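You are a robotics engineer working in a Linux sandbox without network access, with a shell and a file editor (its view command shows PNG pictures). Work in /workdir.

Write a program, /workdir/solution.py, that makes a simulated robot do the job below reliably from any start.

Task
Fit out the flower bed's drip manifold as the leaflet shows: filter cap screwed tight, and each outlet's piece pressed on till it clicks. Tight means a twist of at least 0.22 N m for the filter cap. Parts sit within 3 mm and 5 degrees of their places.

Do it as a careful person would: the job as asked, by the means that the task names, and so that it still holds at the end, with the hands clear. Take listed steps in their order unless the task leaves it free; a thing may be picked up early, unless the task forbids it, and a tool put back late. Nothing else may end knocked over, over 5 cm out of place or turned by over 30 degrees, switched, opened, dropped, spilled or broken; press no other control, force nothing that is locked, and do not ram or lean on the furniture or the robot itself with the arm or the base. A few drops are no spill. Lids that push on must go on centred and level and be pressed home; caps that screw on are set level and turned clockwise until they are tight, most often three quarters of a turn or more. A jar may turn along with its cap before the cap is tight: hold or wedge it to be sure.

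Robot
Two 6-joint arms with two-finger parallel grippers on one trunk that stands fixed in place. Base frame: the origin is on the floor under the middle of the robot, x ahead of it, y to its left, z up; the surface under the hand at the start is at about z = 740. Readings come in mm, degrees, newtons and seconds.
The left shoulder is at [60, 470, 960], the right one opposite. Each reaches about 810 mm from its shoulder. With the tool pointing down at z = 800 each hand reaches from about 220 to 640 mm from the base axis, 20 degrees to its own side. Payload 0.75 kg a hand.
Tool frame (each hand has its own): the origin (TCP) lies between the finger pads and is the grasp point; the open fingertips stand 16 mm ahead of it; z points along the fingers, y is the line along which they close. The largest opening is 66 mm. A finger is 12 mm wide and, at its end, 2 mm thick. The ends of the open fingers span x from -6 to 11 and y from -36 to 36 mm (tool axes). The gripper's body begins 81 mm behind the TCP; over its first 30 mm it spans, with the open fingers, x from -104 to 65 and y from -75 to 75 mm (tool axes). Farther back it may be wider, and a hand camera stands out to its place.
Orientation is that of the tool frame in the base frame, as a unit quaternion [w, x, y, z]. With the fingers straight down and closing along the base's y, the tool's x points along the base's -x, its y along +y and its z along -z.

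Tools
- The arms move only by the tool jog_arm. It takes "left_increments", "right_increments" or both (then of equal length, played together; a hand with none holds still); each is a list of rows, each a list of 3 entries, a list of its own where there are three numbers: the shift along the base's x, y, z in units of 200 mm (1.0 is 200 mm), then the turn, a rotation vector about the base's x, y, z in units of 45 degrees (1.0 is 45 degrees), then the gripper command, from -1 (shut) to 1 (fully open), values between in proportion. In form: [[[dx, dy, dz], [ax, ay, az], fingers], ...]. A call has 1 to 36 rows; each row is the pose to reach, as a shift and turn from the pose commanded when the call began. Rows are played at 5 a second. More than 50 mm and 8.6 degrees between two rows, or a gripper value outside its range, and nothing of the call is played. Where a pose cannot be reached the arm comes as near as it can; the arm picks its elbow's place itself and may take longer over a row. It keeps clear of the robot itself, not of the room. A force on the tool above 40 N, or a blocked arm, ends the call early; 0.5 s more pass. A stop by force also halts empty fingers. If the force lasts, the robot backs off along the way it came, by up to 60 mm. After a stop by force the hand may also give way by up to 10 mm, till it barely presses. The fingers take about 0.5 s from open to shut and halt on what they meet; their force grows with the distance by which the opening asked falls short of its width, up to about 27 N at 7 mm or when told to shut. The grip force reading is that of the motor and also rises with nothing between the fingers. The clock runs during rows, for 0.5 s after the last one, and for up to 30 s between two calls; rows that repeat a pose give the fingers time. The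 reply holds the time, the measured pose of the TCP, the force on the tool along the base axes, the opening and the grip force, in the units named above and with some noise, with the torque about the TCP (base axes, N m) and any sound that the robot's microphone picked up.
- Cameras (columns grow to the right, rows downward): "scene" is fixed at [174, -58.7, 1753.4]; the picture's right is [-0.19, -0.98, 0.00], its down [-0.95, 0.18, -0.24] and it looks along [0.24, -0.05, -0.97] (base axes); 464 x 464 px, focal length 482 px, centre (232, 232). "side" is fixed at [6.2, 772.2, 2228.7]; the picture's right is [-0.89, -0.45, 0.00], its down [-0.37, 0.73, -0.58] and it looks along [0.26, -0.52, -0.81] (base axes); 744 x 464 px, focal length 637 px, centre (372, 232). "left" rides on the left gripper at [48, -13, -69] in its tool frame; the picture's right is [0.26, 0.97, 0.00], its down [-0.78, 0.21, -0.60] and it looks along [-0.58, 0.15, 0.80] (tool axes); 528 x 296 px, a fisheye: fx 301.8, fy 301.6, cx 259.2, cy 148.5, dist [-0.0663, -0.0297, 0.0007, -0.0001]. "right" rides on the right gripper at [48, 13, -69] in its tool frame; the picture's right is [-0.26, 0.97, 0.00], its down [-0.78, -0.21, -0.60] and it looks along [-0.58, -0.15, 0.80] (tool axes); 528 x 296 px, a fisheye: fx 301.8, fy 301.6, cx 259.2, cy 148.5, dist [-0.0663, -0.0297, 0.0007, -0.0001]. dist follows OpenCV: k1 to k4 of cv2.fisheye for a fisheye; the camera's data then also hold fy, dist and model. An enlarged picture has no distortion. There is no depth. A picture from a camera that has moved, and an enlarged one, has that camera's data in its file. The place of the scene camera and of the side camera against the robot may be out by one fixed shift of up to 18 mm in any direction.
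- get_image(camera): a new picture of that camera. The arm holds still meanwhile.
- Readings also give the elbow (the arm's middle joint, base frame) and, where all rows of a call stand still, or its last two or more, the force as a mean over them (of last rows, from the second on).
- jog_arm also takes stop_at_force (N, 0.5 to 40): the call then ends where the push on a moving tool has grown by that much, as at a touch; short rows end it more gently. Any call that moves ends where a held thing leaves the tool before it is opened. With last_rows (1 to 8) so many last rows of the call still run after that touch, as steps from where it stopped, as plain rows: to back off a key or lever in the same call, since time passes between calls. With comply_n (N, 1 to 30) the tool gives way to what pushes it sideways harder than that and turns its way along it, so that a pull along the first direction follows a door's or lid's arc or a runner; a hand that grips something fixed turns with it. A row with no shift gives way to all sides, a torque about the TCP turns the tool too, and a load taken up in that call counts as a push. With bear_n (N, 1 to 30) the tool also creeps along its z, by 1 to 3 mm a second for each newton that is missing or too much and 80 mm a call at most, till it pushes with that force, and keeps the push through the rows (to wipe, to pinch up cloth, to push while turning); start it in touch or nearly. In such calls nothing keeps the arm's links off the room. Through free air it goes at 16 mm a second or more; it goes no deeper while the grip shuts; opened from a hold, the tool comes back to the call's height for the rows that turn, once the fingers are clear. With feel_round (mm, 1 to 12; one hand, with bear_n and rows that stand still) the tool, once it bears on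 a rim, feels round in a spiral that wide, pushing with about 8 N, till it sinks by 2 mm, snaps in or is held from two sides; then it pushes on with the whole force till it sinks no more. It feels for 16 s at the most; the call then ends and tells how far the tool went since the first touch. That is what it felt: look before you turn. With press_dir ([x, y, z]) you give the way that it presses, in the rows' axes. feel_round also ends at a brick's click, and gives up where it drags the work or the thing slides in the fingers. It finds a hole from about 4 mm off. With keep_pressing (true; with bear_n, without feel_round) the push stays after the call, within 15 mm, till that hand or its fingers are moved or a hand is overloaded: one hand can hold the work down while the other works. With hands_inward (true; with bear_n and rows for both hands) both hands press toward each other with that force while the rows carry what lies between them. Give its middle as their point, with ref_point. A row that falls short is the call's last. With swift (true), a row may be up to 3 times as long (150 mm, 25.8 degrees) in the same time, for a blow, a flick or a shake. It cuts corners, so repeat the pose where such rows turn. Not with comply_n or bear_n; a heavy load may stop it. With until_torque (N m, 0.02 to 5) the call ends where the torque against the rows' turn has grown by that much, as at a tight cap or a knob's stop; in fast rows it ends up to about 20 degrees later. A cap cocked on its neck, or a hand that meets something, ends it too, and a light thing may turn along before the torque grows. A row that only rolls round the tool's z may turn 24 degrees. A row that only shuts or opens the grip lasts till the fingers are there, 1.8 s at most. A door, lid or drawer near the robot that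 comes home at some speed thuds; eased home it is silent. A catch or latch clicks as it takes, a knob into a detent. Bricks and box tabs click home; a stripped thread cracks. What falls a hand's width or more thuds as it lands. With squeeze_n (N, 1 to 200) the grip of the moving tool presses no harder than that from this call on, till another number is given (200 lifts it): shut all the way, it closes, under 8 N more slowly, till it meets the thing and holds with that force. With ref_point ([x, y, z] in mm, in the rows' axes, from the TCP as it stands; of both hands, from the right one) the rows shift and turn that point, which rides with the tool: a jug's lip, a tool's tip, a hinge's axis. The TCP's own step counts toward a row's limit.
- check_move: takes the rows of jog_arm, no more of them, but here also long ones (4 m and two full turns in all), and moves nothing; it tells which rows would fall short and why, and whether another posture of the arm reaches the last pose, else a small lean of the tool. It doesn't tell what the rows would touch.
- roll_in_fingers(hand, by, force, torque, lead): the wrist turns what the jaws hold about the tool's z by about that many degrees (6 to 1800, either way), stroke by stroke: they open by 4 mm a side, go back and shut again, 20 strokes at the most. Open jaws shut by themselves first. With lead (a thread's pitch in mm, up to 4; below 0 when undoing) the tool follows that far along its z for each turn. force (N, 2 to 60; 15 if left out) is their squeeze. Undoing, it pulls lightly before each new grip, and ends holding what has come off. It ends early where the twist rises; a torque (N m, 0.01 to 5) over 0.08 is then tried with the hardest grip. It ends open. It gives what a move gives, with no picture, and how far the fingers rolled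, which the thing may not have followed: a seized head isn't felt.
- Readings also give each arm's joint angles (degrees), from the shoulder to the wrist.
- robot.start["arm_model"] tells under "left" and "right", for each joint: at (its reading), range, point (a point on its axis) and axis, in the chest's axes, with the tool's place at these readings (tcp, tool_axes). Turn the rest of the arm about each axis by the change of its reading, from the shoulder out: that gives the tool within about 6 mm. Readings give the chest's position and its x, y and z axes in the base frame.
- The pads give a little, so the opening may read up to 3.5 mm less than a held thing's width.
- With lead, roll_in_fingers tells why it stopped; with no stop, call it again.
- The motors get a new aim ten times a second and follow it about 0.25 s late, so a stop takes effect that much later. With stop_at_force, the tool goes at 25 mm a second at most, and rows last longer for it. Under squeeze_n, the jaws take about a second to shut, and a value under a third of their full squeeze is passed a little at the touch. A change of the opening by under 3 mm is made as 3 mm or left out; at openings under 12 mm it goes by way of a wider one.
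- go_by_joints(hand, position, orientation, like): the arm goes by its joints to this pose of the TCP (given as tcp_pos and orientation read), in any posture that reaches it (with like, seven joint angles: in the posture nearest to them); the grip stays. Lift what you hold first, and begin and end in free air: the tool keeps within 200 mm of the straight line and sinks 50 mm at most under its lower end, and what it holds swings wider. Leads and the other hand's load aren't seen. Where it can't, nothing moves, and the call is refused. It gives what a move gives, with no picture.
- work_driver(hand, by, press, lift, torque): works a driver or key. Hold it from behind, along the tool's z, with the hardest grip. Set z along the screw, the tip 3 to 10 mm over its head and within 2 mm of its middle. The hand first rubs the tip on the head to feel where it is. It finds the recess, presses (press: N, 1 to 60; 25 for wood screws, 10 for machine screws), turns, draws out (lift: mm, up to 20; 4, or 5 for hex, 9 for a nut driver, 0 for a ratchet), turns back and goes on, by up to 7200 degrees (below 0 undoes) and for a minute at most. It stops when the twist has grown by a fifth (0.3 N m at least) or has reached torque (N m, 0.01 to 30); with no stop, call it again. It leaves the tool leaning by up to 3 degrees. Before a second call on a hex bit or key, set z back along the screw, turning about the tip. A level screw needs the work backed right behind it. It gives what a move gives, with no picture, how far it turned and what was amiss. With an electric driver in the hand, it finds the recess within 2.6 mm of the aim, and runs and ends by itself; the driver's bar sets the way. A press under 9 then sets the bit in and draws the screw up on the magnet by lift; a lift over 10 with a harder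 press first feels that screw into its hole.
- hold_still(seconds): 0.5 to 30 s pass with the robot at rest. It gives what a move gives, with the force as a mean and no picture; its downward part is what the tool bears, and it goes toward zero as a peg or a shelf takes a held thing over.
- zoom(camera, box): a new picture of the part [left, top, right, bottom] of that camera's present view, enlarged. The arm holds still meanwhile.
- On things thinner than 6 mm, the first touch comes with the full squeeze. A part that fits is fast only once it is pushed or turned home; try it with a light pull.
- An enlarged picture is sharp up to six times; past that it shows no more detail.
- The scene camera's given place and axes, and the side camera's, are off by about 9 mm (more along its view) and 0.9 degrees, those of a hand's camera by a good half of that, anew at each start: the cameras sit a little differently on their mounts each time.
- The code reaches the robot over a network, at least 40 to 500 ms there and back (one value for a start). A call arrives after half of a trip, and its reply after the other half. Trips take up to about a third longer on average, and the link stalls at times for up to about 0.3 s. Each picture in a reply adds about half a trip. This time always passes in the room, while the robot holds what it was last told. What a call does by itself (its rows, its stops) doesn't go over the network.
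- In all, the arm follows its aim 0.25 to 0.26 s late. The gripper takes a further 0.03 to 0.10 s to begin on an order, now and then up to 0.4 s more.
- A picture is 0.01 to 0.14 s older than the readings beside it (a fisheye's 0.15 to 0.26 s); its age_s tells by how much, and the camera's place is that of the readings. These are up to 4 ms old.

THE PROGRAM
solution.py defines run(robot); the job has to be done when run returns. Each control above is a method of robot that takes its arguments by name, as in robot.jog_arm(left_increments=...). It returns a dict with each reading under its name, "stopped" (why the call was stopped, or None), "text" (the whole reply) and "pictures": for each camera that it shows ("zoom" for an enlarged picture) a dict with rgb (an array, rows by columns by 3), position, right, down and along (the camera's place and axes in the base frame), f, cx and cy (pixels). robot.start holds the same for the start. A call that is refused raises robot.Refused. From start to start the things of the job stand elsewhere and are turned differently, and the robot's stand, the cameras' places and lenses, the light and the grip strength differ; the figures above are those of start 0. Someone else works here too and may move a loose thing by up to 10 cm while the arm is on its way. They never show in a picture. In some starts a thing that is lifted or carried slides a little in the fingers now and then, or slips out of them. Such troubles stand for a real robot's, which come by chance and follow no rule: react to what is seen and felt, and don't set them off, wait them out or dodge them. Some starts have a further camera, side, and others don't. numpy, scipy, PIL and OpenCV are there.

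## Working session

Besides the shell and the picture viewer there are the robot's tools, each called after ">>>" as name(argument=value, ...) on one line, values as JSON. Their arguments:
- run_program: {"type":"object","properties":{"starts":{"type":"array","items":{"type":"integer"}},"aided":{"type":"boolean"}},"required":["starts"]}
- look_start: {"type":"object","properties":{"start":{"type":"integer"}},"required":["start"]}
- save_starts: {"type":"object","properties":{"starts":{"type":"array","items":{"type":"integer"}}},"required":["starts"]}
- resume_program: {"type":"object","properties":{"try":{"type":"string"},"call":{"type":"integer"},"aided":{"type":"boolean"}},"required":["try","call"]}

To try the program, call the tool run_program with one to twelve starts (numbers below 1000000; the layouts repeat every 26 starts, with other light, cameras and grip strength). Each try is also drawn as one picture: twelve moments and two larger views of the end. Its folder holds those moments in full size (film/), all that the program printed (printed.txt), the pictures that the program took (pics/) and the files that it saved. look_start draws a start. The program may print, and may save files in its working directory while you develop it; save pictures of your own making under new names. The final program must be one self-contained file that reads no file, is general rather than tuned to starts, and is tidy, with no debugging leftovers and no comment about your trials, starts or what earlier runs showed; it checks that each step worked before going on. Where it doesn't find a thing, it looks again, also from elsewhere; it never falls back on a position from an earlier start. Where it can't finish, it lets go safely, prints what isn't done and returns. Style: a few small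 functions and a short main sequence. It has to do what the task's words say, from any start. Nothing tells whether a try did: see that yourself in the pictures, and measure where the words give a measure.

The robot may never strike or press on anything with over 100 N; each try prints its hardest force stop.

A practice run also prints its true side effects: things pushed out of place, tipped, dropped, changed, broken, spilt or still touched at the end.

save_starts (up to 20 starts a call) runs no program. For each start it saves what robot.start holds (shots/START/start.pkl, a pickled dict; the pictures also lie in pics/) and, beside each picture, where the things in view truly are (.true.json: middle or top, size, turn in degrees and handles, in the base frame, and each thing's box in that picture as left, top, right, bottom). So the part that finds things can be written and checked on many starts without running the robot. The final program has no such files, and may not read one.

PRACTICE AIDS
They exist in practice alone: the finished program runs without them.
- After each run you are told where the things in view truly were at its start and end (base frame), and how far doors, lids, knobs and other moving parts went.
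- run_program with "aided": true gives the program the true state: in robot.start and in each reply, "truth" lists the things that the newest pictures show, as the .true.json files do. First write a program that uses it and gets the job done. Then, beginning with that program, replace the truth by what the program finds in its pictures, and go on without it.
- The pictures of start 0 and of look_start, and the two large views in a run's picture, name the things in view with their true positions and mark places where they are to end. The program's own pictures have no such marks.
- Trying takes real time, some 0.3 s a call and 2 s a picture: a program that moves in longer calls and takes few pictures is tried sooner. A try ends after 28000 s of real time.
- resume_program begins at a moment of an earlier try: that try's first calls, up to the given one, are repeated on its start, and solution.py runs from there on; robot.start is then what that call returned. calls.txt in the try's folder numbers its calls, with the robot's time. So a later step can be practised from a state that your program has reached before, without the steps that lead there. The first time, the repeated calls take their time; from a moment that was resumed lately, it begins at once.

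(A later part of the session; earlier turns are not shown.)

>>> run_program(starts=[54,82,109,136,163,197,224,253,260,289,337,356], aided=true)

```text
start 54: the program ran to its end; ended at 1047 s after 463 calls; force stops 0; side effects: none; picture: runs/028_start54/film.png
truly, at the start (base frame, mm): drip manifold middle [387.0, 172.0, 781.0], turned -30.0 degrees; filter screen middle [411.0, 487.0, 771.0], turned 99.0 degrees; sealing ring middle [580.0, 354.0, 744.0], turned 50.0 degrees; filter cap middle [521.0, 557.0, 762.0], turned -21.0 degrees; dripper middle [453.0, -83.0, 751.0], turned -14.0 degrees; sprayer middle [476.0, -7.0, 750.0], turned -16.0 degrees; dripper middle [614.0, 146.0, 751.0], turned -152.0 degrees; bubbler middle [594.0, 199.0, 752.0], turned 3.0 degrees; dripper middle [394.0, -157.0, 751.0], turned -3.0 degrees; stopper middle [278.0, -100.0, 749.0], turned -126.0 degrees
truly, at the end (base frame, mm): drip manifold middle [386.0, 173.0, 781.0], turned -30.0 degrees; filter screen middle [292.0, 227.0, 811.0], turned 107.0 degrees; sealing ring middle [292.0, 227.0, 804.0], turned -127.0 degrees; filter cap middle [292.0, 226.0, 830.0], turned 8.0 degrees; dripper middle [467.0, 126.0, 815.0], turned -101.0 degrees; sprayer middle [374.0, 179.0, 824.0], turned -98.0 degrees; dripper middle [405.0, 162.0, 815.0], turned 65.0 degrees; bubbler middle [436.0, 144.0, 817.0], turned 69.0 degrees; dripper middle [342.0, 197.0, 815.0], turned -91.0 degrees; stopper middle [499.0, 108.0, 809.0], turned -7.0 degrees
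The filter cap stopped at a twist of 0.55 N m.
Done: the filter cap is tight and all six pieces have clicked home.

start 82: the program ran to its end; ended at 1358 s after 585 calls; force stops 1, the hardest at 40 N; side effects: none; picture: runs/028_start82/film.png
truly, at the start (base frame, mm): drip manifold middle [523.0, 21.0, 781.0], turned -85.0 degrees; filter screen middle [371.0, 86.0, 771.0], turned 63.0 degrees; sealing ring middle [372.0, 394.0, 744.0], turned 119.0 degrees; filter cap middle [587.0, 351.0, 762.0], turned -43.0 degrees; dripper middle [405.0, -312.0, 751.0], turned 133.0 degrees; sprayer middle [374.0, -150.0, 750.0], turned 61.0 degrees; dripper middle [419.0, -69.0, 751.0], turned 4.0 degrees; bubbler middle [596.0, -313.0, 752.0], turned 12.0 degrees; dripper middle [682.0, -217.0, 751.0], turned 169.0 degrees; stopper middle [645.0, -56.0, 749.0], turned -150.0 degrees
truly, at the end (base frame, mm): drip manifold middle [523.0, 20.0, 781.0], turned -85.0 degrees; filter screen middle [515.0, 127.0, 811.0], turned -28.0 degrees; sealing ring middle [514.0, 128.0, 804.0], turned -164.0 degrees; filter cap middle [515.0, 128.0, 830.0], turned -148.0 degrees; dripper middle [531.0, -73.0, 815.0], turned -94.0 degrees; sprayer middle [522.0, 34.0, 824.0], turned -176.0 degrees; dripper middle [525.0, -2.0, 815.0], turned -168.0 degrees; bubbler middle [528.0, -37.0, 817.0], turned -103.0 degrees; dripper middle [519.0, 70.0, 815.0], turned -147.0 degrees; stopper middle [534.0, -109.0, 809.0], turned -163.0 degrees
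The filter cap stopped at a twist of 0.66 N m.
Setback: the right arm stopped in row 4 (right hand): the force on the tool passed its limit at 40 N (the readings are from after the stop); the commanded pose is now the measured one
Done: the filter cap is tight and all six pieces have clicked home.

start 109: the program ran to its end; ended at 1246 s after 556 calls; force stops 0; side effects: none; picture: runs/028_start109/film.png
truly, at the start (base frame, mm): drip manifold middle [491.0, 93.0, 781.0], turned -90.0 degrees; filter screen middle [576.0, 389.0, 771.0], turned 135.0 degrees; sealing ring middle [375.0, 295.0, 744.0], turned 129.0 degrees; filter cap middle [510.0, 419.0, 762.0], turned -100.0 degrees; dripper middle [581.0, 131.0, 751.0], turned 134.0 degrees; sprayer middle [622.0, -64.0, 750.0], turned 39.0 degrees; dripper middle [476.0, -216.0, 751.0], turned -104.0 degrees; bubbler middle [392.0, -118.0, 752.0], turned -8.0 degrees; dripper middle [401.0, 56.0, 751.0], turned 18.0 degrees; stopper middle [545.0, -119.0, 749.0], turned 128.0 degrees
truly, at the end (base frame, mm): drip manifold middle [489.0, 93.0, 781.0], turned -90.0 degrees; filter screen middle [489.0, 201.0, 811.0], turned -157.0 degrees; sealing ring middle [489.0, 201.0, 804.0], turned 36.0 degrees; filter cap middle [489.0, 201.0, 830.0], turned 81.0 degrees; dripper middle [489.0, -1.0, 815.0], turned -85.0 degrees; sprayer middle [489.0, 107.0, 824.0], turned -175.0 degrees; dripper middle [489.0, 71.0, 815.0], turned -157.0 degrees; bubbler middle [489.0, 35.0, 817.0], turned -92.0 degrees; dripper middle [489.0, 143.0, 815.0], turned -96.0 degrees; stopper middle [489.0, -37.0, 809.0], turned 117.0 degrees
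The filter cap stopped at a twist of 0.62 N m.
Setback: the red dripper is not where it was
Done: the filter cap is tight and all six pieces have clicked home.

start 136: the program ran to its end; ended at 1433 s after 663 calls; force stops 1, the hardest at 40 N; side effects: none; picture: runs/028_start136/film.png
truly, at the start (base frame, mm): drip manifold middle [498.0, 13.0, 781.0], turned 141.0 degrees; filter screen middle [387.0, 260.0, 771.0], turned 118.0 degrees; sealing ring middle [593.0, 218.0, 744.0], turned -44.0 degrees; filter cap middle [484.0, 264.0, 762.0], turned 52.0 degrees; dripper middle [507.0, -272.0, 751.0], turned 17.0 degrees; sprayer middle [586.0, -360.0, 750.0], turned -139.0 degrees; dripper middle [527.0, -353.0, 751.0], turned 176.0 degrees; bubbler middle [323.0, -355.0, 752.0], turned -36.0 degrees; dripper middle [574.0, -178.0, 751.0], turned 163.0 degrees; stopper middle [634.0, -189.0, 749.0], turned -164.0 degrees
truly, at the end (base frame, mm): drip manifold middle [497.0, 13.0, 781.0], turned 140.0 degrees; filter screen middle [580.0, -55.0, 811.0], turned 25.0 degrees; sealing ring middle [579.0, -56.0, 804.0], turned -12.0 degrees; filter cap middle [580.0, -56.0, 830.0], turned 116.0 degrees; dripper middle [425.0, 73.0, 815.0], turned -157.0 degrees; sprayer middle [508.0, 4.0, 824.0], turned 173.0 degrees; dripper middle [480.0, 27.0, 815.0], turned -158.0 degrees; bubbler middle [453.0, 50.0, 817.0], turned -179.0 degrees; dripper middle [536.0, -19.0, 815.0], turned -172.0 degrees; stopper middle [397.0, 96.0, 809.0], turned -157.0 degrees
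Setback: the sealing ring is not where it was
Setback: the left arm stopped in row 5 (left hand): the force on the tool passed its limit at 40 N (the readings are from after the stop); the commanded pose is now the measured one
Setback: the sealing ring is not seen on its seat
The filter cap stopped at a twist of 0.72 N m.
Done: the filter cap is tight and all six pieces have clicked home.

start 163: the program ran to its end; ended at 1250 s after 539 calls; force stops 0; side effects: none; picture: runs/028_start163/film.png
truly, at the start (base frame, mm): drip manifold middle [415.0, -125.0, 781.0], turned 101.0 degrees; filter screen middle [393.0, 80.0, 771.0], turned -120.0 degrees; sealing ring middle [622.0, 244.0, 744.0], turned 81.0 degrees; filter cap middle [453.0, 121.0, 762.0], turned 90.0 degrees; dripper middle [244.0, -253.0, 751.0], turned -138.0 degrees; sprayer middle [355.0, -356.0, 750.0], turned -83.0 degrees; dripper middle [648.0, -158.0, 751.0], turned 44.0 degrees; bubbler middle [555.0, -366.0, 752.0], turned 69.0 degrees; dripper middle [608.0, -368.0, 751.0], turned -104.0 degrees; stopper middle [557.0, -87.0, 749.0], turned -111.0 degrees
truly, at the end (base frame, mm): drip manifold middle [415.0, -125.0, 781.0], turned 101.0 degrees; filter screen middle [435.0, -231.0, 811.0], turned 113.0 degrees; sealing ring middle [434.0, -231.0, 804.0], turned 53.0 degrees; filter cap middle [435.0, -231.0, 830.0], turned 111.0 degrees; dripper middle [398.0, -33.0, 815.0], turned 175.0 degrees; sprayer middle [417.0, -139.0, 824.0], turned 148.0 degrees; dripper middle [411.0, -103.0, 815.0], turned 172.0 degrees; bubbler middle [404.0, -68.0, 817.0], turned 165.0 degrees; dripper middle [424.0, -174.0, 815.0], turned 134.0 degrees;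 stopper middle [391.0, 3.0, 809.0], turned -69.0 degrees
The filter cap stopped at a twist of 0.45 N m.
Done: the filter cap is tight and all six pieces have clicked home.

start 197: the program ran to its end; ended at 1196 s after 498 calls; force stops 0; side effects: none; picture: runs/028_start197/film.png
truly, at the start (base frame, mm): drip manifold middle [466.0, -36.0, 781.0], turned 0.0 degrees; filter screen middle [623.0, 175.0, 771.0], turned -120.0 degrees; sealing ring middle [619.0, 371.0, 744.0], turned 131.0 degrees; filter cap middle [605.0, 102.0, 762.0], turned 102.0 degrees; dripper middle [465.0, -239.0, 751.0], turned 96.0 degrees; sprayer middle [623.0, -245.0, 750.0], turned -143.0 degrees; dripper middle [421.0, -400.0, 751.0], turned 66.0 degrees; bubbler middle [644.0, -325.0, 752.0], turned -27.0 degrees; dripper middle [584.0, -380.0, 751.0], turned -20.0 degrees; stopper middle [480.0, -432.0, 749.0], turned 159.0 degrees
truly, at the end (base frame, mm): drip manifold middle [466.0, -36.0, 781.0], turned 0.0 degrees; filter screen middle [358.0, -36.0, 811.0], turned -84.0 degrees; sealing ring middle [358.0, -37.0, 804.0], turned 138.0 degrees; filter cap middle [358.0, -37.0, 830.0], turned 90.0 degrees; dripper middle [560.0, -35.0, 815.0], turned -87.0 degrees; sprayer middle [452.0, -36.0, 824.0], turned -86.0 degrees; dripper middle [488.0, -36.0, 815.0], turned -79.0 degrees; bubbler middle [524.0, -36.0, 817.0], turned -85.0 degrees; dripper middle [416.0, -36.0, 815.0], turned -57.0 degrees; stopper middle [596.0, -35.0, 809.0], turned 153.0 degrees
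The filter cap stopped at a twist of 0.51 N m.
Done: the filter cap is tight and all six pieces have clicked home.

start 224: the program ran to its end; ended at 1346 s after 542 calls; force stops 0; side effects: none; picture: runs/028_start224/film.png
truly, at the start (base frame, mm): drip manifold middle [469.0, -17.0, 781.0], turned -92.0 degrees; filter screen middle [321.0, -46.0, 771.0], turned 176.0 degrees; sealing ring middle [493.0, 445.0, 744.0], turned 66.0 degrees; filter cap middle [487.0, 273.0, 762.0], turned -177.0 degrees; dripper middle [650.0, -314.0, 751.0], turned -175.0 degrees; sprayer middle [349.0, -253.0, 750.0], turned 68.0 degrees; dripper middle [341.0, 104.0, 751.0], turned 155.0 degrees; bubbler middle [471.0, -296.0, 752.0], turned 14.0 degrees; dripper middle [348.0, -407.0, 751.0], turned -63.0 degrees; stopper middle [563.0, 19.0, 749.0], turned 58.0 degrees; manifold leaflet middle [734.0, 52.0, 873.0], turned -91.0 degrees
truly, at the end (base frame, mm): drip manifold middle [468.0, -17.0, 781.0], turned -92.0 degrees; filter screen middle [471.0, 92.0, 811.0], turned -171.0 degrees; sealing ring middle [471.0, 91.0, 804.0], turned 85.0 degrees; filter cap middle [471.0, 91.0, 830.0], turned -71.0 degrees; dripper middle [466.0, -111.0, 815.0], turned -72.0 degrees; sprayer middle [469.0, -3.0, 824.0], turned 170.0 degrees; dripper middle [468.0, -39.0, 815.0], turned -43.0 degrees; bubbler middle [467.0, -75.0, 817.0], turned -80.0 degrees; dripper middle [469.0, 33.0, 815.0], turned 171.0 degrees; stopper middle [465.0, -147.0, 809.0], turned -168.0 degrees
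The filter cap stopped at a twist of 0.74 N m.
Done: the filter cap is tight and all six pieces have clicked home.

start 253: the program ran to its end; ended at 1001 s after 479 calls; force stops 0; side effects: none; picture: runs/028_start253/film.png
truly, at the start (base frame, mm): drip manifold middle [487.0, -14.0, 781.0], turned -1.0 degrees; filter screen middle [305.0, 107.0, 771.0], turned 111.0 degrees; sealing ring middle [628.0, 394.0, 744.0], turned -64.0 degrees; filter cap middle [594.0, 288.0, 762.0], turned 104.0 degrees; dripper middle [563.0, -162.0, 751.0], turned 28.0 degrees; sprayer middle [434.0, -265.0, 750.0], turned 178.0 degrees; dripper middle [431.0, -341.0, 751.0], turned -97.0 degrees; bubbler middle [495.0, -144.0, 752.0], turned 66.0 degrees; dripper middle [527.0, -253.0, 751.0], turned -90.0 degrees; stopper middle [629.0, -120.0, 749.0], turned 69.0 degrees
truly, at the end (base frame, mm): drip manifold middle [486.0, -14.0, 781.0], turned -1.0 degrees; filter screen middle [378.0, -12.0, 811.0], turned 8.0 degrees; sealing ring middle [378.0, -11.0, 804.0], turned -66.0 degrees; filter cap middle [378.0, -12.0, 830.0], turned 87.0 degrees; dripper middle [580.0, -15.0, 815.0], turned -108.0 degrees; sprayer middle [472.0, -13.0, 824.0], turned -95.0 degrees; dripper middle [508.0, -14.0, 815.0], turned -87.0 degrees; bubbler middle [544.0, -14.0, 817.0], turned -90.0 degrees; dripper middle [436.0, -13.0, 815.0], turned -83.0 degrees; stopper middle [616.0, -15.0, 809.0], turned 76.0 degrees
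The filter cap stopped at a twist of 0.74 N m.
Done: the filter cap is tight and all six pieces have clicked home.

start 260: the program ran to its end; ended at 1172 s after 560 calls; force stops 0; side effects: none; picture: runs/028_start260/film.png
truly, at the start (base frame, mm): drip manifold middle [477.0, -85.0, 781.0], turned -91.0 degrees; filter screen middle [520.0, 199.0, 771.0], turned -153.0 degrees; sealing ring middle [356.0, 95.0, 744.0], turned -132.0 degrees; filter cap middle [634.0, 241.0, 762.0], turned 153.0 degrees; dripper middle [590.0, -142.0, 751.0], turned -32.0 degrees; sprayer middle [629.0, -363.0, 750.0], turned 129.0 degrees; dripper middle [432.0, -330.0, 751.0], turned -115.0 degrees; bubbler middle [414.0, -424.0, 752.0], turned 164.0 degrees; dripper middle [544.0, -320.0, 751.0], turned -118.0 degrees; stopper middle [584.0, -429.0, 749.0], turned -140.0 degrees
truly, at the end (base frame, mm): drip manifold middle [476.0, -85.0, 781.0], turned -91.0 degrees; filter screen middle [479.0, 23.0, 811.0], turned -106.0 degrees; sealing ring middle [479.0, 23.0, 804.0], turned 129.0 degrees; filter cap middle [479.0, 23.0, 830.0], turned 139.0 degrees; dripper middle [475.0, -179.0, 815.0], turned -61.0 degrees; sprayer middle [477.0, -71.0, 824.0], turned -75.0 degrees; dripper middle [476.0, -107.0, 815.0], turned -179.0 degrees; bubbler middle [475.0, -143.0, 817.0], turned -75.0 degrees; dripper middle [477.0, -35.0, 815.0], turned 160.0 degrees; stopper middle [474.0, -215.0, 809.0], turned -120.0 degrees
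The filter cap stopped at a twist of 1.04 N m.
Done: the filter cap is tight and all six pieces have clicked home.

start 289: the program ran to its end; ended at 1016 s after 443 calls; force stops 0; side effects: none; picture: runs/028_start289/film.png
truly, at the start (base frame, mm): drip manifold middle [382.0, 46.0, 781.0], turned -128.0 degrees; filter screen middle [464.0, 285.0, 771.0], turned 110.0 degrees; sealing ring middle [410.0, 368.0, 744.0], turned 158.0 degrees; filter cap middle [591.0, 197.0, 762.0], turned 8.0 degrees; dripper middle [526.0, -383.0, 751.0], turned 29.0 degrees; sprayer middle [561.0, -180.0, 750.0], turned 9.0 degrees; dripper middle [550.0, -243.0, 751.0], turned -177.0 degrees; bubbler middle [660.0, 101.0, 752.0], turned -40.0 degrees; dripper middle [422.0, -209.0, 751.0], turned 119.0 degrees; stopper middle [504.0, -206.0, 749.0], turned 39.0 degrees
truly, at the end (base frame, mm): drip manifold middle [383.0, 45.0, 781.0], turned -128.0 degrees; filter screen middle [450.0, 130.0, 811.0], turned -123.0 degrees; sealing ring middle [449.0, 130.0, 804.0], turned 89.0 degrees; filter cap middle [450.0, 130.0, 830.0], turned 37.0 degrees; dripper middle [414.0, 84.0, 815.0], turned -69.0 degrees; sprayer middle [392.0, 56.0, 824.0], turned 179.0 degrees; dripper middle [370.0, 28.0, 815.0], turned -60.0 degrees; bubbler middle [347.0, -1.0, 817.0], turned -173.0 degrees; dripper middle [325.0, -29.0, 815.0], turned -55.0 degrees; stopper middle [303.0, -57.0, 809.0], turned 104.0 degrees
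The filter cap stopped at a twist of 0.59 N m.
Done: the filter cap is tight and all six pieces have clicked home.

start 337: the program ran to its end; ended at 1156 s after 560 calls; force stops 0; side effects: none; picture: runs/028_start337/film.png
truly, at the start (base frame, mm): drip manifold middle [542.0, -54.0, 781.0], turned -89.0 degrees; filter screen middle [423.0, 39.0, 771.0], turned 73.0 degrees; sealing ring middle [494.0, 190.0, 744.0], turned 67.0 degrees; filter cap middle [641.0, -37.0, 762.0], turned -87.0 degrees; dripper middle [672.0, -233.0, 751.0], turned 144.0 degrees; sprayer middle [499.0, -323.0, 750.0], turned -173.0 degrees; dripper middle [408.0, -67.0, 751.0], turned 81.0 degrees; bubbler middle [342.0, -460.0, 752.0], turned 118.0 degrees; dripper middle [379.0, -346.0, 751.0], turned 23.0 degrees; stopper middle [559.0, -266.0, 749.0], turned -144.0 degrees
truly, at the end (base frame, mm): drip manifold middle [541.0, -53.0, 781.0], turned -89.0 degrees; filter screen middle [540.0, 55.0, 811.0], turned 136.0 degrees; sealing ring middle [539.0, 55.0, 804.0], turned 142.0 degrees; filter cap middle [539.0, 55.0, 830.0], turned -90.0 degrees; dripper middle [540.0, -3.0, 815.0], turned -160.0 degrees; sprayer middle [541.0, -39.0, 824.0], turned 172.0 degrees; dripper middle [542.0, -75.0, 815.0], turned -175.0 degrees; bubbler middle [542.0, -111.0, 817.0], turned -92.0 degrees; dripper middle [543.0, -147.0, 815.0], turned -104.0 degrees; stopper middle [544.0, -183.0, 809.0], turned 118.0 degrees
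The filter cap stopped at a twist of 0.57 N m.
Done: the filter cap is tight and all six pieces have clicked home.

start 356: the program ran to its end; ended at 1872 s after 743 calls; force stops 0; side effects: none; picture: runs/028_start356/film.png
truly, at the start (base frame, mm): drip manifold middle [495.0, 94.0, 781.0], turned -1.0 degrees; filter screen middle [386.0, -71.0, 771.0], turned 120.0 degrees; sealing ring middle [444.0, 216.0, 744.0], turned -138.0 degrees; filter cap middle [585.0, 208.0, 762.0], turned 179.0 degrees; dripper middle [389.0, -134.0, 751.0], turned -34.0 degrees; sprayer middle [545.0, -390.0, 750.0], turned -146.0 degrees; dripper middle [382.0, -316.0, 751.0], turned -140.0 degrees; bubbler middle [556.0, -141.0, 752.0], turned -57.0 degrees; dripper middle [535.0, -269.0, 751.0], turned -125.0 degrees; stopper middle [471.0, -274.0, 749.0], turned 21.0 degrees
truly, at the end (base frame, mm): drip manifold middle [495.0, 93.0, 781.0], turned -1.0 degrees; filter screen middle [387.0, 94.0, 811.0], turned -130.0 degrees; sealing ring middle [387.0, 94.0, 804.0], turned -137.0 degrees; filter cap middle [387.0, 94.0, 830.0], turned 69.0 degrees; dripper middle [589.0, 92.0, 815.0], turned -94.0 degrees; sprayer middle [481.0, 93.0, 824.0], turned -105.0 degrees; dripper middle [517.0, 93.0, 815.0], turned -97.0 degrees; bubbler middle [553.0, 92.0, 817.0], turned 98.0 degrees; dripper middle [445.0, 94.0, 815.0], turned -91.0 degrees; stopper middle [582.0, 229.0, 749.0], turned -40.0 degrees
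The filter cap stopped at a twist of 0.59 N m.
Setback: the red dripper is not where it was
Setback: the stopper is not seen in the fingers
Setback: the stopper is not seen on its seat
Setback: the stopper is not seen in the fingers
Setback: the stopper is not seen on its seat
Setback: the stopper is not seen in the fingers
Setback: the stopper is not seen on its seat
Setback: the stopper is not seen in the fingers
Setback: the stopper is not seen on its seat
Setback: the stopper is not seen in the fingers
Not done: stopper
```

```bash
cd /workdir; grep -v " mv " runs/028_start356/log.txt | awk '/PLAN stopper/{f=1} f' | cut -c1-220 | head -90
```

```text
#476 1134s PLAN stopper right 0.28 True
#480 1153s pick stopper 0.98 [-0.6  1.7  1.1  0.   0.   0. ]
#485 1163s gripped 16.70 32.90 [ 0.16 -0.33  0.09] 0.00
#487 1165s hold stopper 0.88 83.27 [-0.4  0.  -0.1  0.6 -0.5  0.1] width 16.70 33.60
#487 1165s gap -8.95
#489 1170s hold stopper 0.93 88.00 [-0.  -0.  -0.2 -0.5  0.7  0.1] width 16.70 33.20
#489 1170s gap -8.80
#493 1180s PLAN stopper left 0.33 False
#498 1200s pick stopper 1.00 [-1.  -0.2 -1.6 -0.  -0.  -0. ]
#504 1213s gripped 17.10 32.40 [-0.46  0.15 -1.44] 36.02
#506 1215s hold stopper 0.98 104.74 [-0.5 -0.1  0.1  0.3 -0.6 -0.2] width 17.10 33.20
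#506 1215s gap -7.91
#510 1228s seat 0.73 261.89 [ 0.9 -0.6 -0.3 -0.1 -0.2  0. ]
#511 1228s hold stopper 0.32 30.43 [-0.   0.   0.1 -0.2  0.1  0.1] width 17.10 33.20
#511 1228s gap -7.97
#511 1228s SETBACK the stopper is not seen in the fingers
#514 1233s furniture scene 0.54 [498.13  88.01 740.13] -1.37 0.75 [735.85 -10.91 737.16] 1.59
#523 1262s furniture scene 0.79 [498.15  88.03 740.26] -1.35 0.79 [735.88 -10.86 737.17] 1.56
#525 1262s recognise [586.02 225.63 754.  ] [(0.98, 'stopper', ([0., 0., 1.]))]
#525 1262s poise left 0.27 36.00
#528 1277s seat 0.82 287.02 [-1.6  1.1 -0.5 -0.   0.1  0.1]
#529 1277s on seat stopper 0.40 71.88 [ 0.5 -0.5  0.1  0.1  0.   0. ]
#529 1277s SETBACK the stopper is not seen on its seat
#536 1295s furniture scene 0.79 [498.14  88.03 740.26] -1.35 0.79 [735.9  -10.9  737.12] 1.57
#538 1295s recognise [586.07 225.43 754.  ] [(0.98, 'stopper', ([0., 0., 1.]))]
#538 1295s PLAN stopper left 0.32 False
#540 1306s pick stopper 0.97 [-0.1  0.6  0.5  0.   0.   0. ]
#548 1322s gripped 16.70 32.90 [ 0.18 -0.94  0.13] 36.00
#550 1325s hold stopper 0.97 108.13 [ 0.1 -0.1  0.1  0.5 -1.  -0.3] width 16.70 33.30
#550 1325s gap -6.28
#554 1338s seat 0.72 283.75 [-0.9  0.5 -0.4 -0.2 -0.2  0.1]
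#555 1338s hold stopper 0.44 44.03 [ 0.2  0.  -0.2 -0.3  1.3  0.1] width 16.70 32.60
#555 1338s gap -5.96
#558 1347s lower stopper [0.15 0.29 1.33] w 16.70
#559 1347s hold stopper 0.31 16.06 [ 3.4  0.1  2.8 -0.1 -1.7  0.2] width 16.70 32.80
#559 1347s gap -4.09
#559 1347s SETBACK the stopper is not seen in the fingers
#562 1352s furniture scene 0.55 [497.98  88.26 740.05] -1.28 0.74 [735.82 -10.93 737.15] 1.60
#571 1381s furniture scene 0.79 [497.95  88.31 740.26] -1.26 0.79 [735.88 -10.86 737.24] 1.57
#573 1381s recognise [586.43 223.07 754.  ] [(0.99, 'stopper', ([0., 0., 1.]))]
#573 1381s poise left 0.27 36.00
#576 1395s seat 0.75 308.24 [-0.5  0.9 -0.5 -0.1  0.   0.2]
#577 1395s on seat stopper 0.31 56.00 [ 0.  -0.1  0.   0.2 -0.1  0. ]
#577 1395s SETBACK the stopper is not seen on its seat
#584 1414s furniture scene 0.79 [497.93  88.31 740.29] -1.26 0.79 [735.88 -10.87 737.22] 1.57
#586 1414s recognise [586.26 222.91 754.  ] [(0.99, 'stopper', ([0., 0., 1.]))]
#586 1414s PLAN stopper left 0.32 False
#588 1425s pick stopper 0.96 [-0.2  0.7  0.3  0.   0.   0. ]
#593 1435s gripped 16.70 33.00 [ 0.98 -1.62  1.67] 36.00
#595 1438s hold stopper 0.96 107.49 [-1.2 -0.1 -0.4  0.3 -0.9 -0.1] width 16.70 33.20
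#595 1438s gap -6.27
#599 1451s seat 0.70 301.42 [-1.   0.5 -0.4 -0.2 -0.2  0.1]
#600 1451s hold stopper 0.47 49.54 [ 0.1  0.  -0.1 -0.1  0.6  0.1] width 16.70 33.20
#600 1451s gap -6.16
#603 1460s lower stopper [0.09 0.07 1.23] w 16.70
#604 1460s hold stopper 0.20 9.33 [ 0.  -0.  -0.  -0.   0.3  0. ] width 16.70 33.40
#604 1460s gap -6.10
#604 1460s SETBACK the stopper is not seen in the fingers
#607 1464s furniture scene 0.55 [497.97  88.27 740.12] -1.27 0.74 [735.86 -10.92 737.14] 1.59
#616 1494s furniture scene 0.79 [497.88  88.19 740.61] -1.24 0.79 [735.87 -10.86 737.23] 1.58
#617 1494s adjust []
#619 1504s sighting left 0.73 1849.24 [41.13 16.   82.58 -0.06 67.    0.14]
#619 1504s adjust [0.1]
#621 1513s sighting left 0.79 1841.88 [   5.5    52.17   49.84   45.78   94.12 -106.9 ]
#621 1513s adjust [1.2, 1.0]
#624 1529s sighting left 0.79 1877.06 [ 77.35  52.7   49.4  -49.24  94.58 112.22]
#624 1529s adjust [1.1, 1.4, 1.4]
#626 1537s sighting left 0.61 813.06 [ 86.41   8.79 126.54 -68.56  54.28 124.76]
#626 1537s adjust [1.0, 1.9, 1.7, 1.6]
#629 1551s sighting left 0.82 1987.94 [   6.25    8.23  127.35   65.66   53.3  -119.58]
#629 1551s adjust [1.3, 1.9, 2.1, 1.8, 1.5]
#631 1560s sighting left 0.78 1801.19 [ 46.28 -12.2  132.5   -2.97  26.62   3.75]
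#631 1560s adjust [1.3, 2.0, 2.2, 1.7, 1.5, 1.4]
#634 1578s sighting right 0.79 2115.12 [52.03 19.15 92.58 -0.56 33.88  0.68]
#634 1578s adjust [1.3, 2.0, 2.2, 1.7, 1.5, 1.4, 0.2]
#636 1586s sighting right 0.70 1325.09 [ 84.71  25.97  98.95 -64.02  48.32 104.44]
#636 1586s adjust [1.3, 1.9, 2.2, 1.7, 1.5, 1.4, 0.9, 1.0]
#639 1599s sighting right 0.82 1886.15 [ 24.13  38.46  76.21  58.02  49.8  -92.17]
#639 1599s adjust [1.3, 2.0, 2.2, 1.7, 1.5, 1.4, 1.8, 1.0, 1.7]
#641 1608s sighting right 0.80 1616.11 [ 64.35  43.63  50.46 -28.66  64.7   57.9 ]
#641 1608s adjust [1.3, 1.9, 2.2, 1.7, 1.5, 1.4, 1.7, 1.1, 1.7, 1.5]
#643 1617s sighting right 0.83 1742.36 [ 38.98  45.69  59.12  31.96  53.46 -62.4 ]
#643 1617s adjust [1.3, 1.9, 2.2, 1.7, 1.5, 1.4, 1.7, 1.1, 1.6, 1.4, 0.8]
#645 1623s sighting right 0.83 2195.45 [ 36.83  25.34  82.68  35.69  54.47 -71.76]
#645 1623s adjust [1.3, 2.0, 2.2, 1.7, 1.5, 1.4, 1.3, 1.2, 2.0, 1.4, 1.0, 1.2]
#648 1633s furniture scene 0.79 [497.89  88.22 740.49] -1.23 0.79 [735.9  -10.88 737.19] 1.57
#648 1633s adjust [1.3, 2.0, 2.2, 1.7, 1.5, 1.4, 1.3, 1.2, 2.0, 1.4, 1.0, 1.2]
#648 1633s adjust [1.3, 2.0, 2.2, 1.7, 1.5, 1.4, 1.3, 1.2, 2.0, 1.4, 1.0, 1.2]
#648 1633s calibrated [498.06  88.77 740.  ] -1.19 [([-0.23, -0.01, -0.29,  1.72, -0.82, -2.58]), ([-0.05,  0.24, -0.57, -0.81,  1.15,  0.93])] [([-1.13, -0.24,  0.33]), ([-1.47, -0.22,  0.31])]
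#649 1633s camera scene 0.78
```

```bash
cd /workdir && cat dev/show.py dev/moves.py dev/data.py mont.py; ls dev
```

```text
exec(open('/workdir/dev/off.py').read())
fs=[]
for a in sys.argv[3:]:
    if '_start' in a: P=picsof('/workdir/runs/'+a)
    else: fs.append(P[min(P,key=lambda c:abs(c-int(a)-.1))])
mont(fs,'/workdir/v/a.png',int(sys.argv[1]),float(sys.argv[2]))
exec(open('/workdir/dev/off.py').read())
d='/workdir/runs/'+sys.argv[1];last=None;thr=float(sys.argv[3]) if len(sys.argv)>3 else 1.5
a,b=(int(sys.argv[4]),int(sys.argv[5])) if len(sys.argv)>4 else (0,1e9)
for n,c,x in recs(d):
    if n=='truth' and a<=c<=b:
        for t in x:
            if sys.argv[2] in t['name'] and 'leaflet' not in t['name'] and (last is None or norm(np.subtract(t['centre'],last))>thr):
                last=t['centre'];print('#%d'%c,*map(int,last),'t%d y%d'%(t['tilt'],t['yaw']),end=' | ')
print()
exec(open('/workdir/dev/off.py').read())
def records(pattern,names=('pick','hold','on seat','seat'),kind=None):
    """recorded fits: dicts with run, call, name, kind, view(), guess, pose, share, tool"""
    out=[]
    for d in sorted(glob.glob('/workdir/runs/'+pattern)):
        if not os.path.exists(d+'/log.txt'): continue
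        P=picsof(d);lines={}
        for l in open(d+'/log.txt'):
            if l.startswith('#'): lines.setdefault(int(l.split()[0][1:]),[]).append(l)
        woods={};side=None;tr=None;width=0
        for name,call,x in recs(d):
            if name=='note': side=x[0];width=x[6]
            if name=='truth': tr=x
            if name!='img' or x[0] not in names: continue
            k=[k for k in KINDS if any(' %s %s '%(x[0],k.name) in l for l in lines.get(call,[]))]
            k=k[0] if k else None
            if kind and k not in kind: continue
            def view(d=d,f=P[call],x=x,side=side,woods=woods):
                if side not in woods: woods[side]=wood_colour(np.array(Image.open(d+'/pics/000_%s.png'%side).convert('RGB')))
                p=json.load(open(f[:-4]+'.json'));p['rgb']=np.array(Image.open(f).convert('RGB'))
                v=View(p,woods[side],x[1]);v.free=np.unpackbits(x[3])[:v.free.size].reshape(v.free.shape);v.raw=p['rgb'];return v
            out.append(dict(run=d.split('/')[-1],call=call,name=x[0],kind=k,view=view,cam=x[1],guess=x[2][0][0],pose=x[2][0][1],share=x[2][0][2],side=side,truth=tr,width=width))
    return out
import os,json
from PIL import Image
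import sys
from PIL import Image, ImageDraw
def mont(files,out,cols=3,scale=1.0):
    ims=[Image.open(f).convert('RGB') if isinstance(f,str) else Image.fromarray(f) for f in files]
    ims=[i.resize((int(i.width*scale),int(i.height*scale)),Image.LANCZOS) for i in ims]
    w=max(i.width for i in ims);h=max(i.height for i in ims)
    rows=(len(ims)+cols-1)//cols
    m=Image.new('RGB',(w*cols,h*rows))
    d=ImageDraw.Draw(m)
    for k,i in enumerate(ims):
        m.paste(i,(w*(k%cols),h*(k//cols)))
        if isinstance(files[k],str): d.text((w*(k%cols)+2,h*(k//cols)+2),files[k].split('/')[-1][:-4],fill=(255,255,0))
    m.save(out)
if __name__=='__main__':
    mont(sys.argv[4:],sys.argv[1],int(sys.argv[2]),float(sys.argv[3]))
base0.py
cam.py
data.py
dbg.py
ed.py
m_b.py
m_cal.py
m_h.py
m_k.py
m_n.py
m_r.py
m_ring.py
m_ring2.py
m_s.py
m_x.py
mounts5.pkl
moves.py
off.py
poses6.pkl
show.py
t_bundle.py
t_cal.py
t_cap.py
t_hard.py
t_hold.py
t_plan.py
t_plan2.py
t_res.py
```

```bash
cd /workdir && d=runs/028_start356 && python3 mont.py v/a.png 3 0.8 $d/d0506_hold.jpg $d/d0510_seat.jpg $d/d0511_hold.jpg $d/d0555_hold.jpg $d/d0559_hold.jpg $d/d0604_hold.jpg
```

```text
(no output)
```

View /workdir/v/a.png

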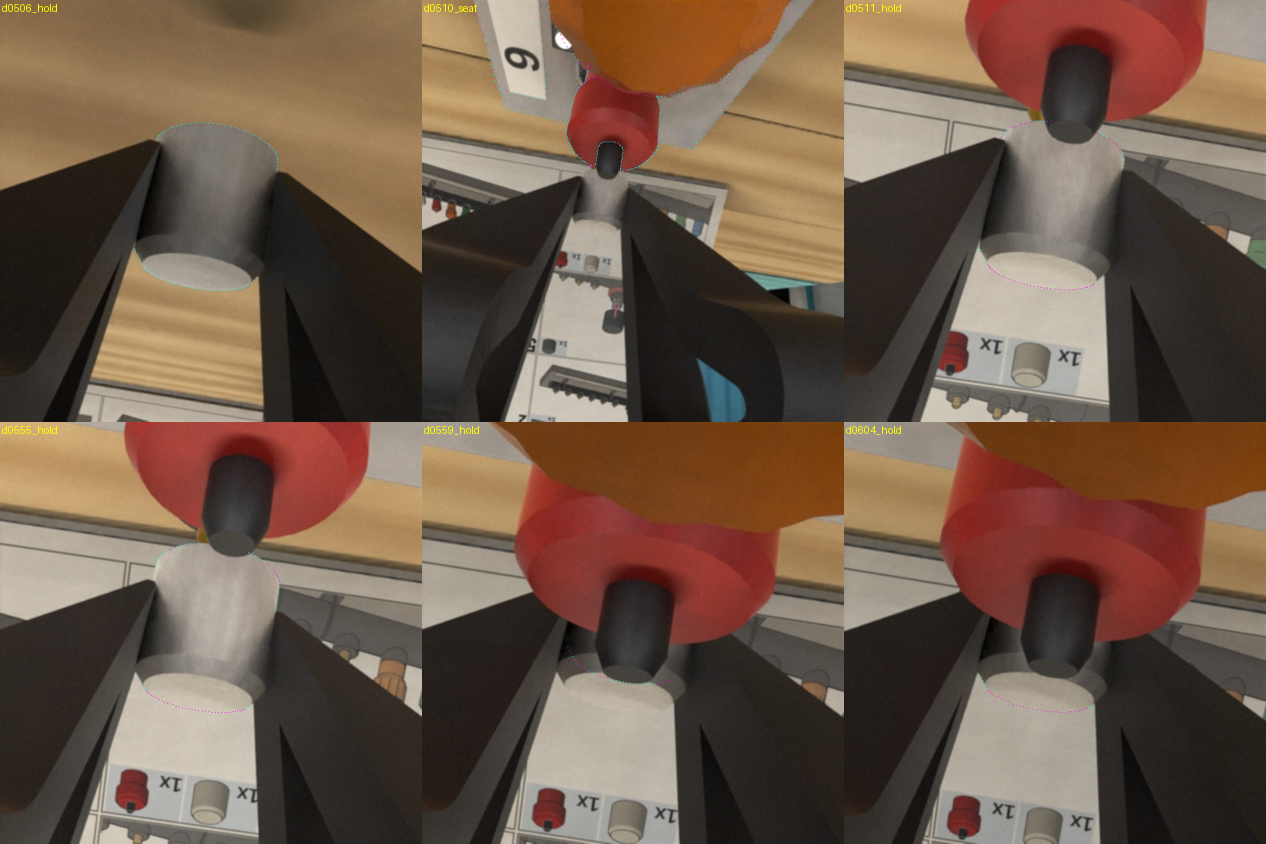

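```bash
cd /workdir; grep -h " hold " runs/02[6-8]_start*/log.txt | wc -l; grep " hold " runs/02[1-8]_start*/log.txt | python3 -c "
import sys,re
for l in sys.stdin:
    m=re.search(r'runs/(\S+)/log.txt:#(\d+) \d+s hold ([a-z ]+) ([\d.]+) ([\d.]+) (\[.*\]) width ([\d.]+)',l)
    if m and (float(m[4])<.5 or float(m[5])<45): print(*m.groups())
"
```

```text
881
021_start15 483 stopper 0.48 60.84 [ 0.1 -0.  -0.1 -0.2 -0.6  0.2] 16.30
021_start25 92 sealing ring 0.47 125.87 [ 4.2 -0.5  7.9 -0.3  7.7 -1.7] 40.70
021_start25 96 sealing ring 0.01 3.49 [ 0.8  0.   0.3 -0.7  1.   0.3] 40.70
021_start25 123 sealing ring 0.44 116.51 [ 5.4 -0.1 12.   2.   5.3 -0.5] 40.70
021_start25 127 sealing ring 0.00 0.86 [-0.3  0.1 -0.1 -0.1 -0.2  0.1] 40.70
021_start25 161 sealing ring 0.00 0.00 [ 0.  0. -0. -0. -0. -0.] 40.70
021_start25 188 sealing ring 0.43 114.62 [10.2 -0.5  7.5  0.5  8.3 -1.3] 40.70
021_start25 193 sealing ring 0.00 0.00 [-0.  0. -0. -0. -0.  0.] 40.70
021_start25 226 sealing ring 0.00 0.00 [ 0.  0.  0.  0.  0. -0.] 40.70
021_start25 253 sealing ring 0.43 112.04 [ 8.4 -0.8  8.1  0.9  7.9 -1.8] 40.70
021_start25 258 sealing ring 0.00 0.00 [-0.  0.  0.  0.  0.  0.] 40.70
021_start25 293 sealing ring 0.46 108.67 [ 0.5 -0.3 -1.7 -0.5  0.9  0.2] 45.50
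025_start1 177 sealing ring 0.38 104.94 [ 4.5  0.1 10.9 -4.1  7.7 -1.5] 40.80
025_start7 77 sealing ring 0.49 117.94 [ 3.9 -0.9 -0.8 -2.7 16.9 -4.4] 37.00
026_start13 375 green dripper 0.48 100.61 [-0.6 -0.1 -0.8 -0.3  0.5 -0.3] 20.40
027_start18 528 stopper 0.31 14.26 [-0. -0.  0. -0. -0.  0.] 16.90
027_start18 583 stopper 0.69 34.05 [-0.   0.   0.   0.  -0.2 -0.1] 16.90
028_start356 511 stopper 0.32 30.43 [-0.   0.   0.1 -0.2  0.1  0.1] 17.10
028_start356 555 stopper 0.44 44.03 [ 0.2  0.  -0.2 -0.3  1.3  0.1] 16.70
028_start356 559 stopper 0.31 16.06 [ 3.4  0.1  2.8 -0.1 -1.7  0.2] 16.70
028_start356 600 stopper 0.47 49.54 [ 0.1  0.  -0.1 -0.1  0.6  0.1] 16.70
028_start356 604 stopper 0.20 9.33 [ 0.  -0.  -0.  -0.   0.3  0. ] 16.70
028_start356 679 stopper 0.44 37.55 [ 0.2  0.  -0.3 -0.1  0.7 -0.1] 16.70
028_start356 684 stopper 0.24 10.44 [ 3.6  0.1  2.8  0.1  4.4 -0. ] 16.70
028_start356 726 stopper 0.42 47.11 [ 0.1 -0.  -0.1 -0.2  0.5 -0. ] 17.10
028_start356 731 stopper 0.00 0.00 [0. 0. 0. 0. 0. 0.] 17.10
```

```bash
cd /workdir && for s in 82 136; do echo == $s; grep -n "passed its limit" runs/028_start$s/log.txt | head -1 | cut -d: -f1 | while read n; do sed -n "$((n-12)),$((n+14))p" runs/028_start$s/log.txt | cut -c1-170; done; done
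```

```text
== 82
#388 874s    mv r 25 [518.3  70.8 865.8] err [-0.6  1.4  2.5] miss [-0.04  0.1   0.12 -0.45 -0.02  0.31] pull [ 1.  1. -1.  1. -1. -1.] bias [-0.02  0.04 -0.24  0.39  0.0
#389 874s seat 0.82 347.09 [-0.  -0.1 -0.3  0.   0.1  0.4]
#390 874s on seat red dripper 0.84 237.27 [-0.1 -0.5  1.3  0.1  0.2 -0. ]
#391 879s    mv r 3 [517.8  70.6 851.7] err [-0.9  0.4 -2.1] miss [-0.   -0.15 -0.11 -0.5   0.09  0.5 ] pull [ 0.  1.  1.  1. -1. -1.] bias [-0.03  0.06 -0.21  0.28  0.03
#392 882s    mv r 1 [517.8  70.6 851.7] err [-0.2  1.1  1.1] miss [ 0.   -0.07  0.24 -0.43 -0.    0.47] pull [-0. -1. -1. -1.  0.  1.] bias [-0.03  0.03 -0.24  0.15  0.05
#393 884s    mv r 1 [517.8  70.6 851.7] err [-0.9 -0.4 -1.1] miss [ 0.   -0.   -0.05 -0.1  -0.   -0.15] pull [ 0. -0.  1. -1. -0.  1.] bias [-0.03  0.01 -0.18  0.04  0.05
#394 886s    mv r 1 [517.8  70.6 851.7] err [-0.  -0.4 -0.1] miss [ 0.    0.   -0.   -0.1   0.06  0.  ] pull [ 0. -0. -0. -1. -1. -0.] bias [-0.03  0.01 -0.19  0.02  0.05
#395 890s    mv r 6 [517.8  70.6 840.7] err [-0.   0.7  2.4] miss [-0.  0.  0. -0. -0. -0.] pull [ 0.  1.  1.  1. -1. -1.] bias [-0.03  0.01 -0.19 -0.01  0.07  0.01] band
#396 893s press 8 [0.32 0.7  0.91] [6.29, 6.65, 13.7]
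#397 895s press 13 [-0.21 -0.61  0.47] [-1.19, -1.06, 19.17]
#398 897s TEXT right ['heard: snap']
#398 897s press 19 [-0.44 -0.1   0.05] [13.32, 12.62, 25.49]
#399 899s TEXT right ['stopped in row 4 (right hand): the force on the tool passed its limit at 40 N (the readings are from after the stop); the commanded pose is now the
#399 899s    mv r 5 [517.8  70.6 866.7] err [ -0.6  -0.4 -24.8] miss [ 0. -0. -0. -0.  0.  0.] pull [ 1. -1. -1. -1.  1.  1.] bias [-0.03  0.01 -0.19 -0.01  0.07  0.01] b
#399 899s SETBACK the right arm stopped in row 4 (right hand): the force on the tool passed its limit at 40 N (the readings are from after the stop); the commanded pose i
#400 900s regain right False
#403 907s    mv r 7 [517.3  70.5 882.5] err [ 1.4 -0.  -1. ] miss [-0. -0.  0.  0. -0. -0.] pull [ 0. -1. -1. -1.  1.  1.] bias [-0.03  0.01 -0.19 -0.01  0.07  0.01] band
#405 920s    mv r 35 [ 214.6 -636.3 1021.9] err [ 0.8 -1.3  1.2] miss [-0.04 -0.24  0.41  0.1  -0.12 -0.11] pull [-1. -1.  1. -1.  1.  1.] bias [-0.03  0.01 -0.19 -0.01  
#407 920s furniture scene 0.72 [524.23  25.06 740.02] -85.40 0.80 [723.24  48.29 735.25] -0.10
#409 920s recognise [ 389.31 -158.57  754.  ] [(0.96, 'sprayer', ([ 0.8, -0.7,  0. ]))]
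#410 920s recognise [ 403.3  -305.75  754.  ] [(0.96, 'red dripper', ([ 0.7, -0.7,  0. ]))]
#411 920s recognise [422.32 -63.95 754.  ] [(0.9, 'green dripper', ([-1. , -0.1,  0. ]))]
#412 920s recognise [ 596.41 -309.65  754.  ] [(0.94, 'bubbler', ([-1. , -0.2,  0. ]))]
#413 920s recognise [ 539.55 -224.15  754.  ] [(0.96, 'stopper', ([0., 0., 1.]))]
#413 920s PLAN sprayer right 0.75 False
#414 937s    mv r 29 [ 375.3 -145.9  798. ] err [ 0.7 -0.  -1.1] miss [-0.02 -0.11  0.05  0.16  0.24  0.02] pull [ 1.  1. -1.  1. -1.  1.] bias [-0.04 -0.05 -0.09  0.02  
#415 937s pick sprayer 0.96 [-0.2  0.3  0.8 -0.   0.   0.3]
== 136
#112 280s    mv l 1 [610.4 140.3 759.1] err [ 0.   0.3 -0.4] miss [ 0.    0.02  0.01 -0.    0.15  0.  ] pull [ 0.  1. -1. -0. -1.  0.] bias [-0.02  0.02  0.14  0.06 -0.09
#113 282s    mv l 2 [610.4 140.3 755.6] err [0.7 0.2 3.3] miss [ 0.  0. -0.  0. -0.  0.] pull [ 1.  1. -1. -1. -0.  1.] bias [-0.02  0.02  0.14  0.06 -0.06 -0.07] band [0
#115 287s gripped 35.00 1.40 [0.74 0.18 0.16] 44.00
#116 289s    mv l 4 [610.4 140.3 779.1] err [-0.1  0.5 -3.7] miss [ 0.   -0.36  0.01  0.11  0.25  0.34] pull [ 0. -1.  1.  1.  1. -1.] bias [-0.02  0.02  0.14  0.06 -0.06
#117 289s hold sealing ring 0.75 164.98 [-0.1 -0.3 -0.2  0.1 -0.5  1.5] width 35.00 1.20
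#117 289s gap -1.20
#119 300s    mv l 25 [575.  -54.7 880.5] err [-0.2  0.6  2.3] miss [ 0.    0.18  0.15 -0.   -0.48  0.  ] pull [ 0.  1. -1. -0.  1.  0.] bias [-0.02 -0.07  0.14  0.09  0.0
#120 304s    mv l 4 [575.  -54.7 870.5] err [-1.   1.8 -6. ] miss [-0.01 -0.39  0.05  0.32 -0.5  -0.45] pull [ 1.  1.  1. -1. -1.  1.] bias [-0.02 -0.02  0.18  0.09 -0.11
#121 304s seat 0.72 186.66 [-0.2  0.4 -1.1 -0.4 -0.7 -0.1]
#122 304s hold sealing ring 0.80 176.10 [-0.1 -0.1  0.2  1.5 -0.   1.3] width 35.00 1.70
#122 304s gap -1.09
#123 307s    mv l 1 [574.7 -54.2 864.5] err [ 1.   0.6 -1.6] miss [ 0.   -0.    0.5   0.04 -0.5   0.  ] pull [ 0.  0.  1. -1. -1.  0.] bias [-0.03 -0.12  0.19  0.17 -0.24
#124 308s TEXT left ['stopped in row 5 (left hand): the force on the tool passed its limit at 40 N (the readings are from after the stop); the commanded pose is now the m
#124 308s    mv l 1 [574.7 -54.2 864.5] err [-0.3 -0.1 -1.4] miss [ 0.03 -0.09 -0.05 -0.    0.06  0.  ] pull [ 1. -1.  1.  0. -1.  0.] bias [-0.03 -0.12  0.32  0.18 -0.36
#124 308s SETBACK the left arm stopped in row 5 (left hand): the force on the tool passed its limit at 40 N (the readings are from after the stop); the commanded pose is 
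#125 309s regain left False
#126 315s    mv l 7 [574.5 -54.2 903.1] err [-0.1  0.1 -2.7] miss [ 0. -0. -0. -0.  0.  0.] pull [ 0.  1. -1.  0.  1. -0.] bias [-0.03 -0.12  0.32  0.18 -0.36 -0.09] band
#128 315s furniture scene 0.36 [494.65  10.11 739.89] 140.68 0.74 [720.77 136.21 737.23] 5.94
#130 315s furniture side 0.71 [495.16   9.4  739.71] 140.67 0.74 [720.77 136.21 737.23] 5.94
#132 330s    mv l 29 [540.5 140.1 783.6] err [-0.6  0.3 -1.8] miss [ 0.03 -0.06 -0.39 -0.5   0.32  0.26] pull [ 1.  1. -1.  1. -1. -1.] bias [-0.03 -0.12  0.32  0.18 -0.3
#133 333s    mv l 8 [540.5 140.1 758.6] err [1.8 0.2 1.6] miss [ 0.  0.  0.  0.  0. -0.] pull [ 0.  1. -1.  1. -1. -1.] bias [-0.02 -0.13  0.22  0.06 -0.28 -0.03] band [0
#136 339s    mv l 7 [542.4 141.  789.7] err [0.4 0.1 0.4] miss [ 0.  0. -0. -0.  0.  0.] pull [ 0. -1.  1. -1.  1.  1.] bias [-0.02 -0.13  0.22  0.06 -0.28 -0.03] band [0
#138 348s    mv l 32 [ 213.4  630.7 1023.7] err [-0.2  0.3  0.1] miss [ 0.13  0.05 -0.02 -0.05  0.07  0.08] pull [-1. -1.  1. -1.  1.  1.] bias [-0.02 -0.13  0.22  0.06 -
#140 348s furniture scene 0.53 [494.43  10.24 739.7 ] 140.66 0.79 [720.28 136.28 737.89] 5.77
#142 348s recognise [ 587.82 -373.1   754.  ] [(0.92, 'sprayer', ([-0.5,  0.9,  0. ]))]
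#143 348s recognise [ 568.34 -180.22  754.  ] [(0.97, 'red dripper', ([ 1. , -0.3,  0. ]))]
#144 348s recognise [ 506.16 -273.63  754.  ] [(0.96, 'red dripper', ([-1. , -0.3,  0. ]))]
```

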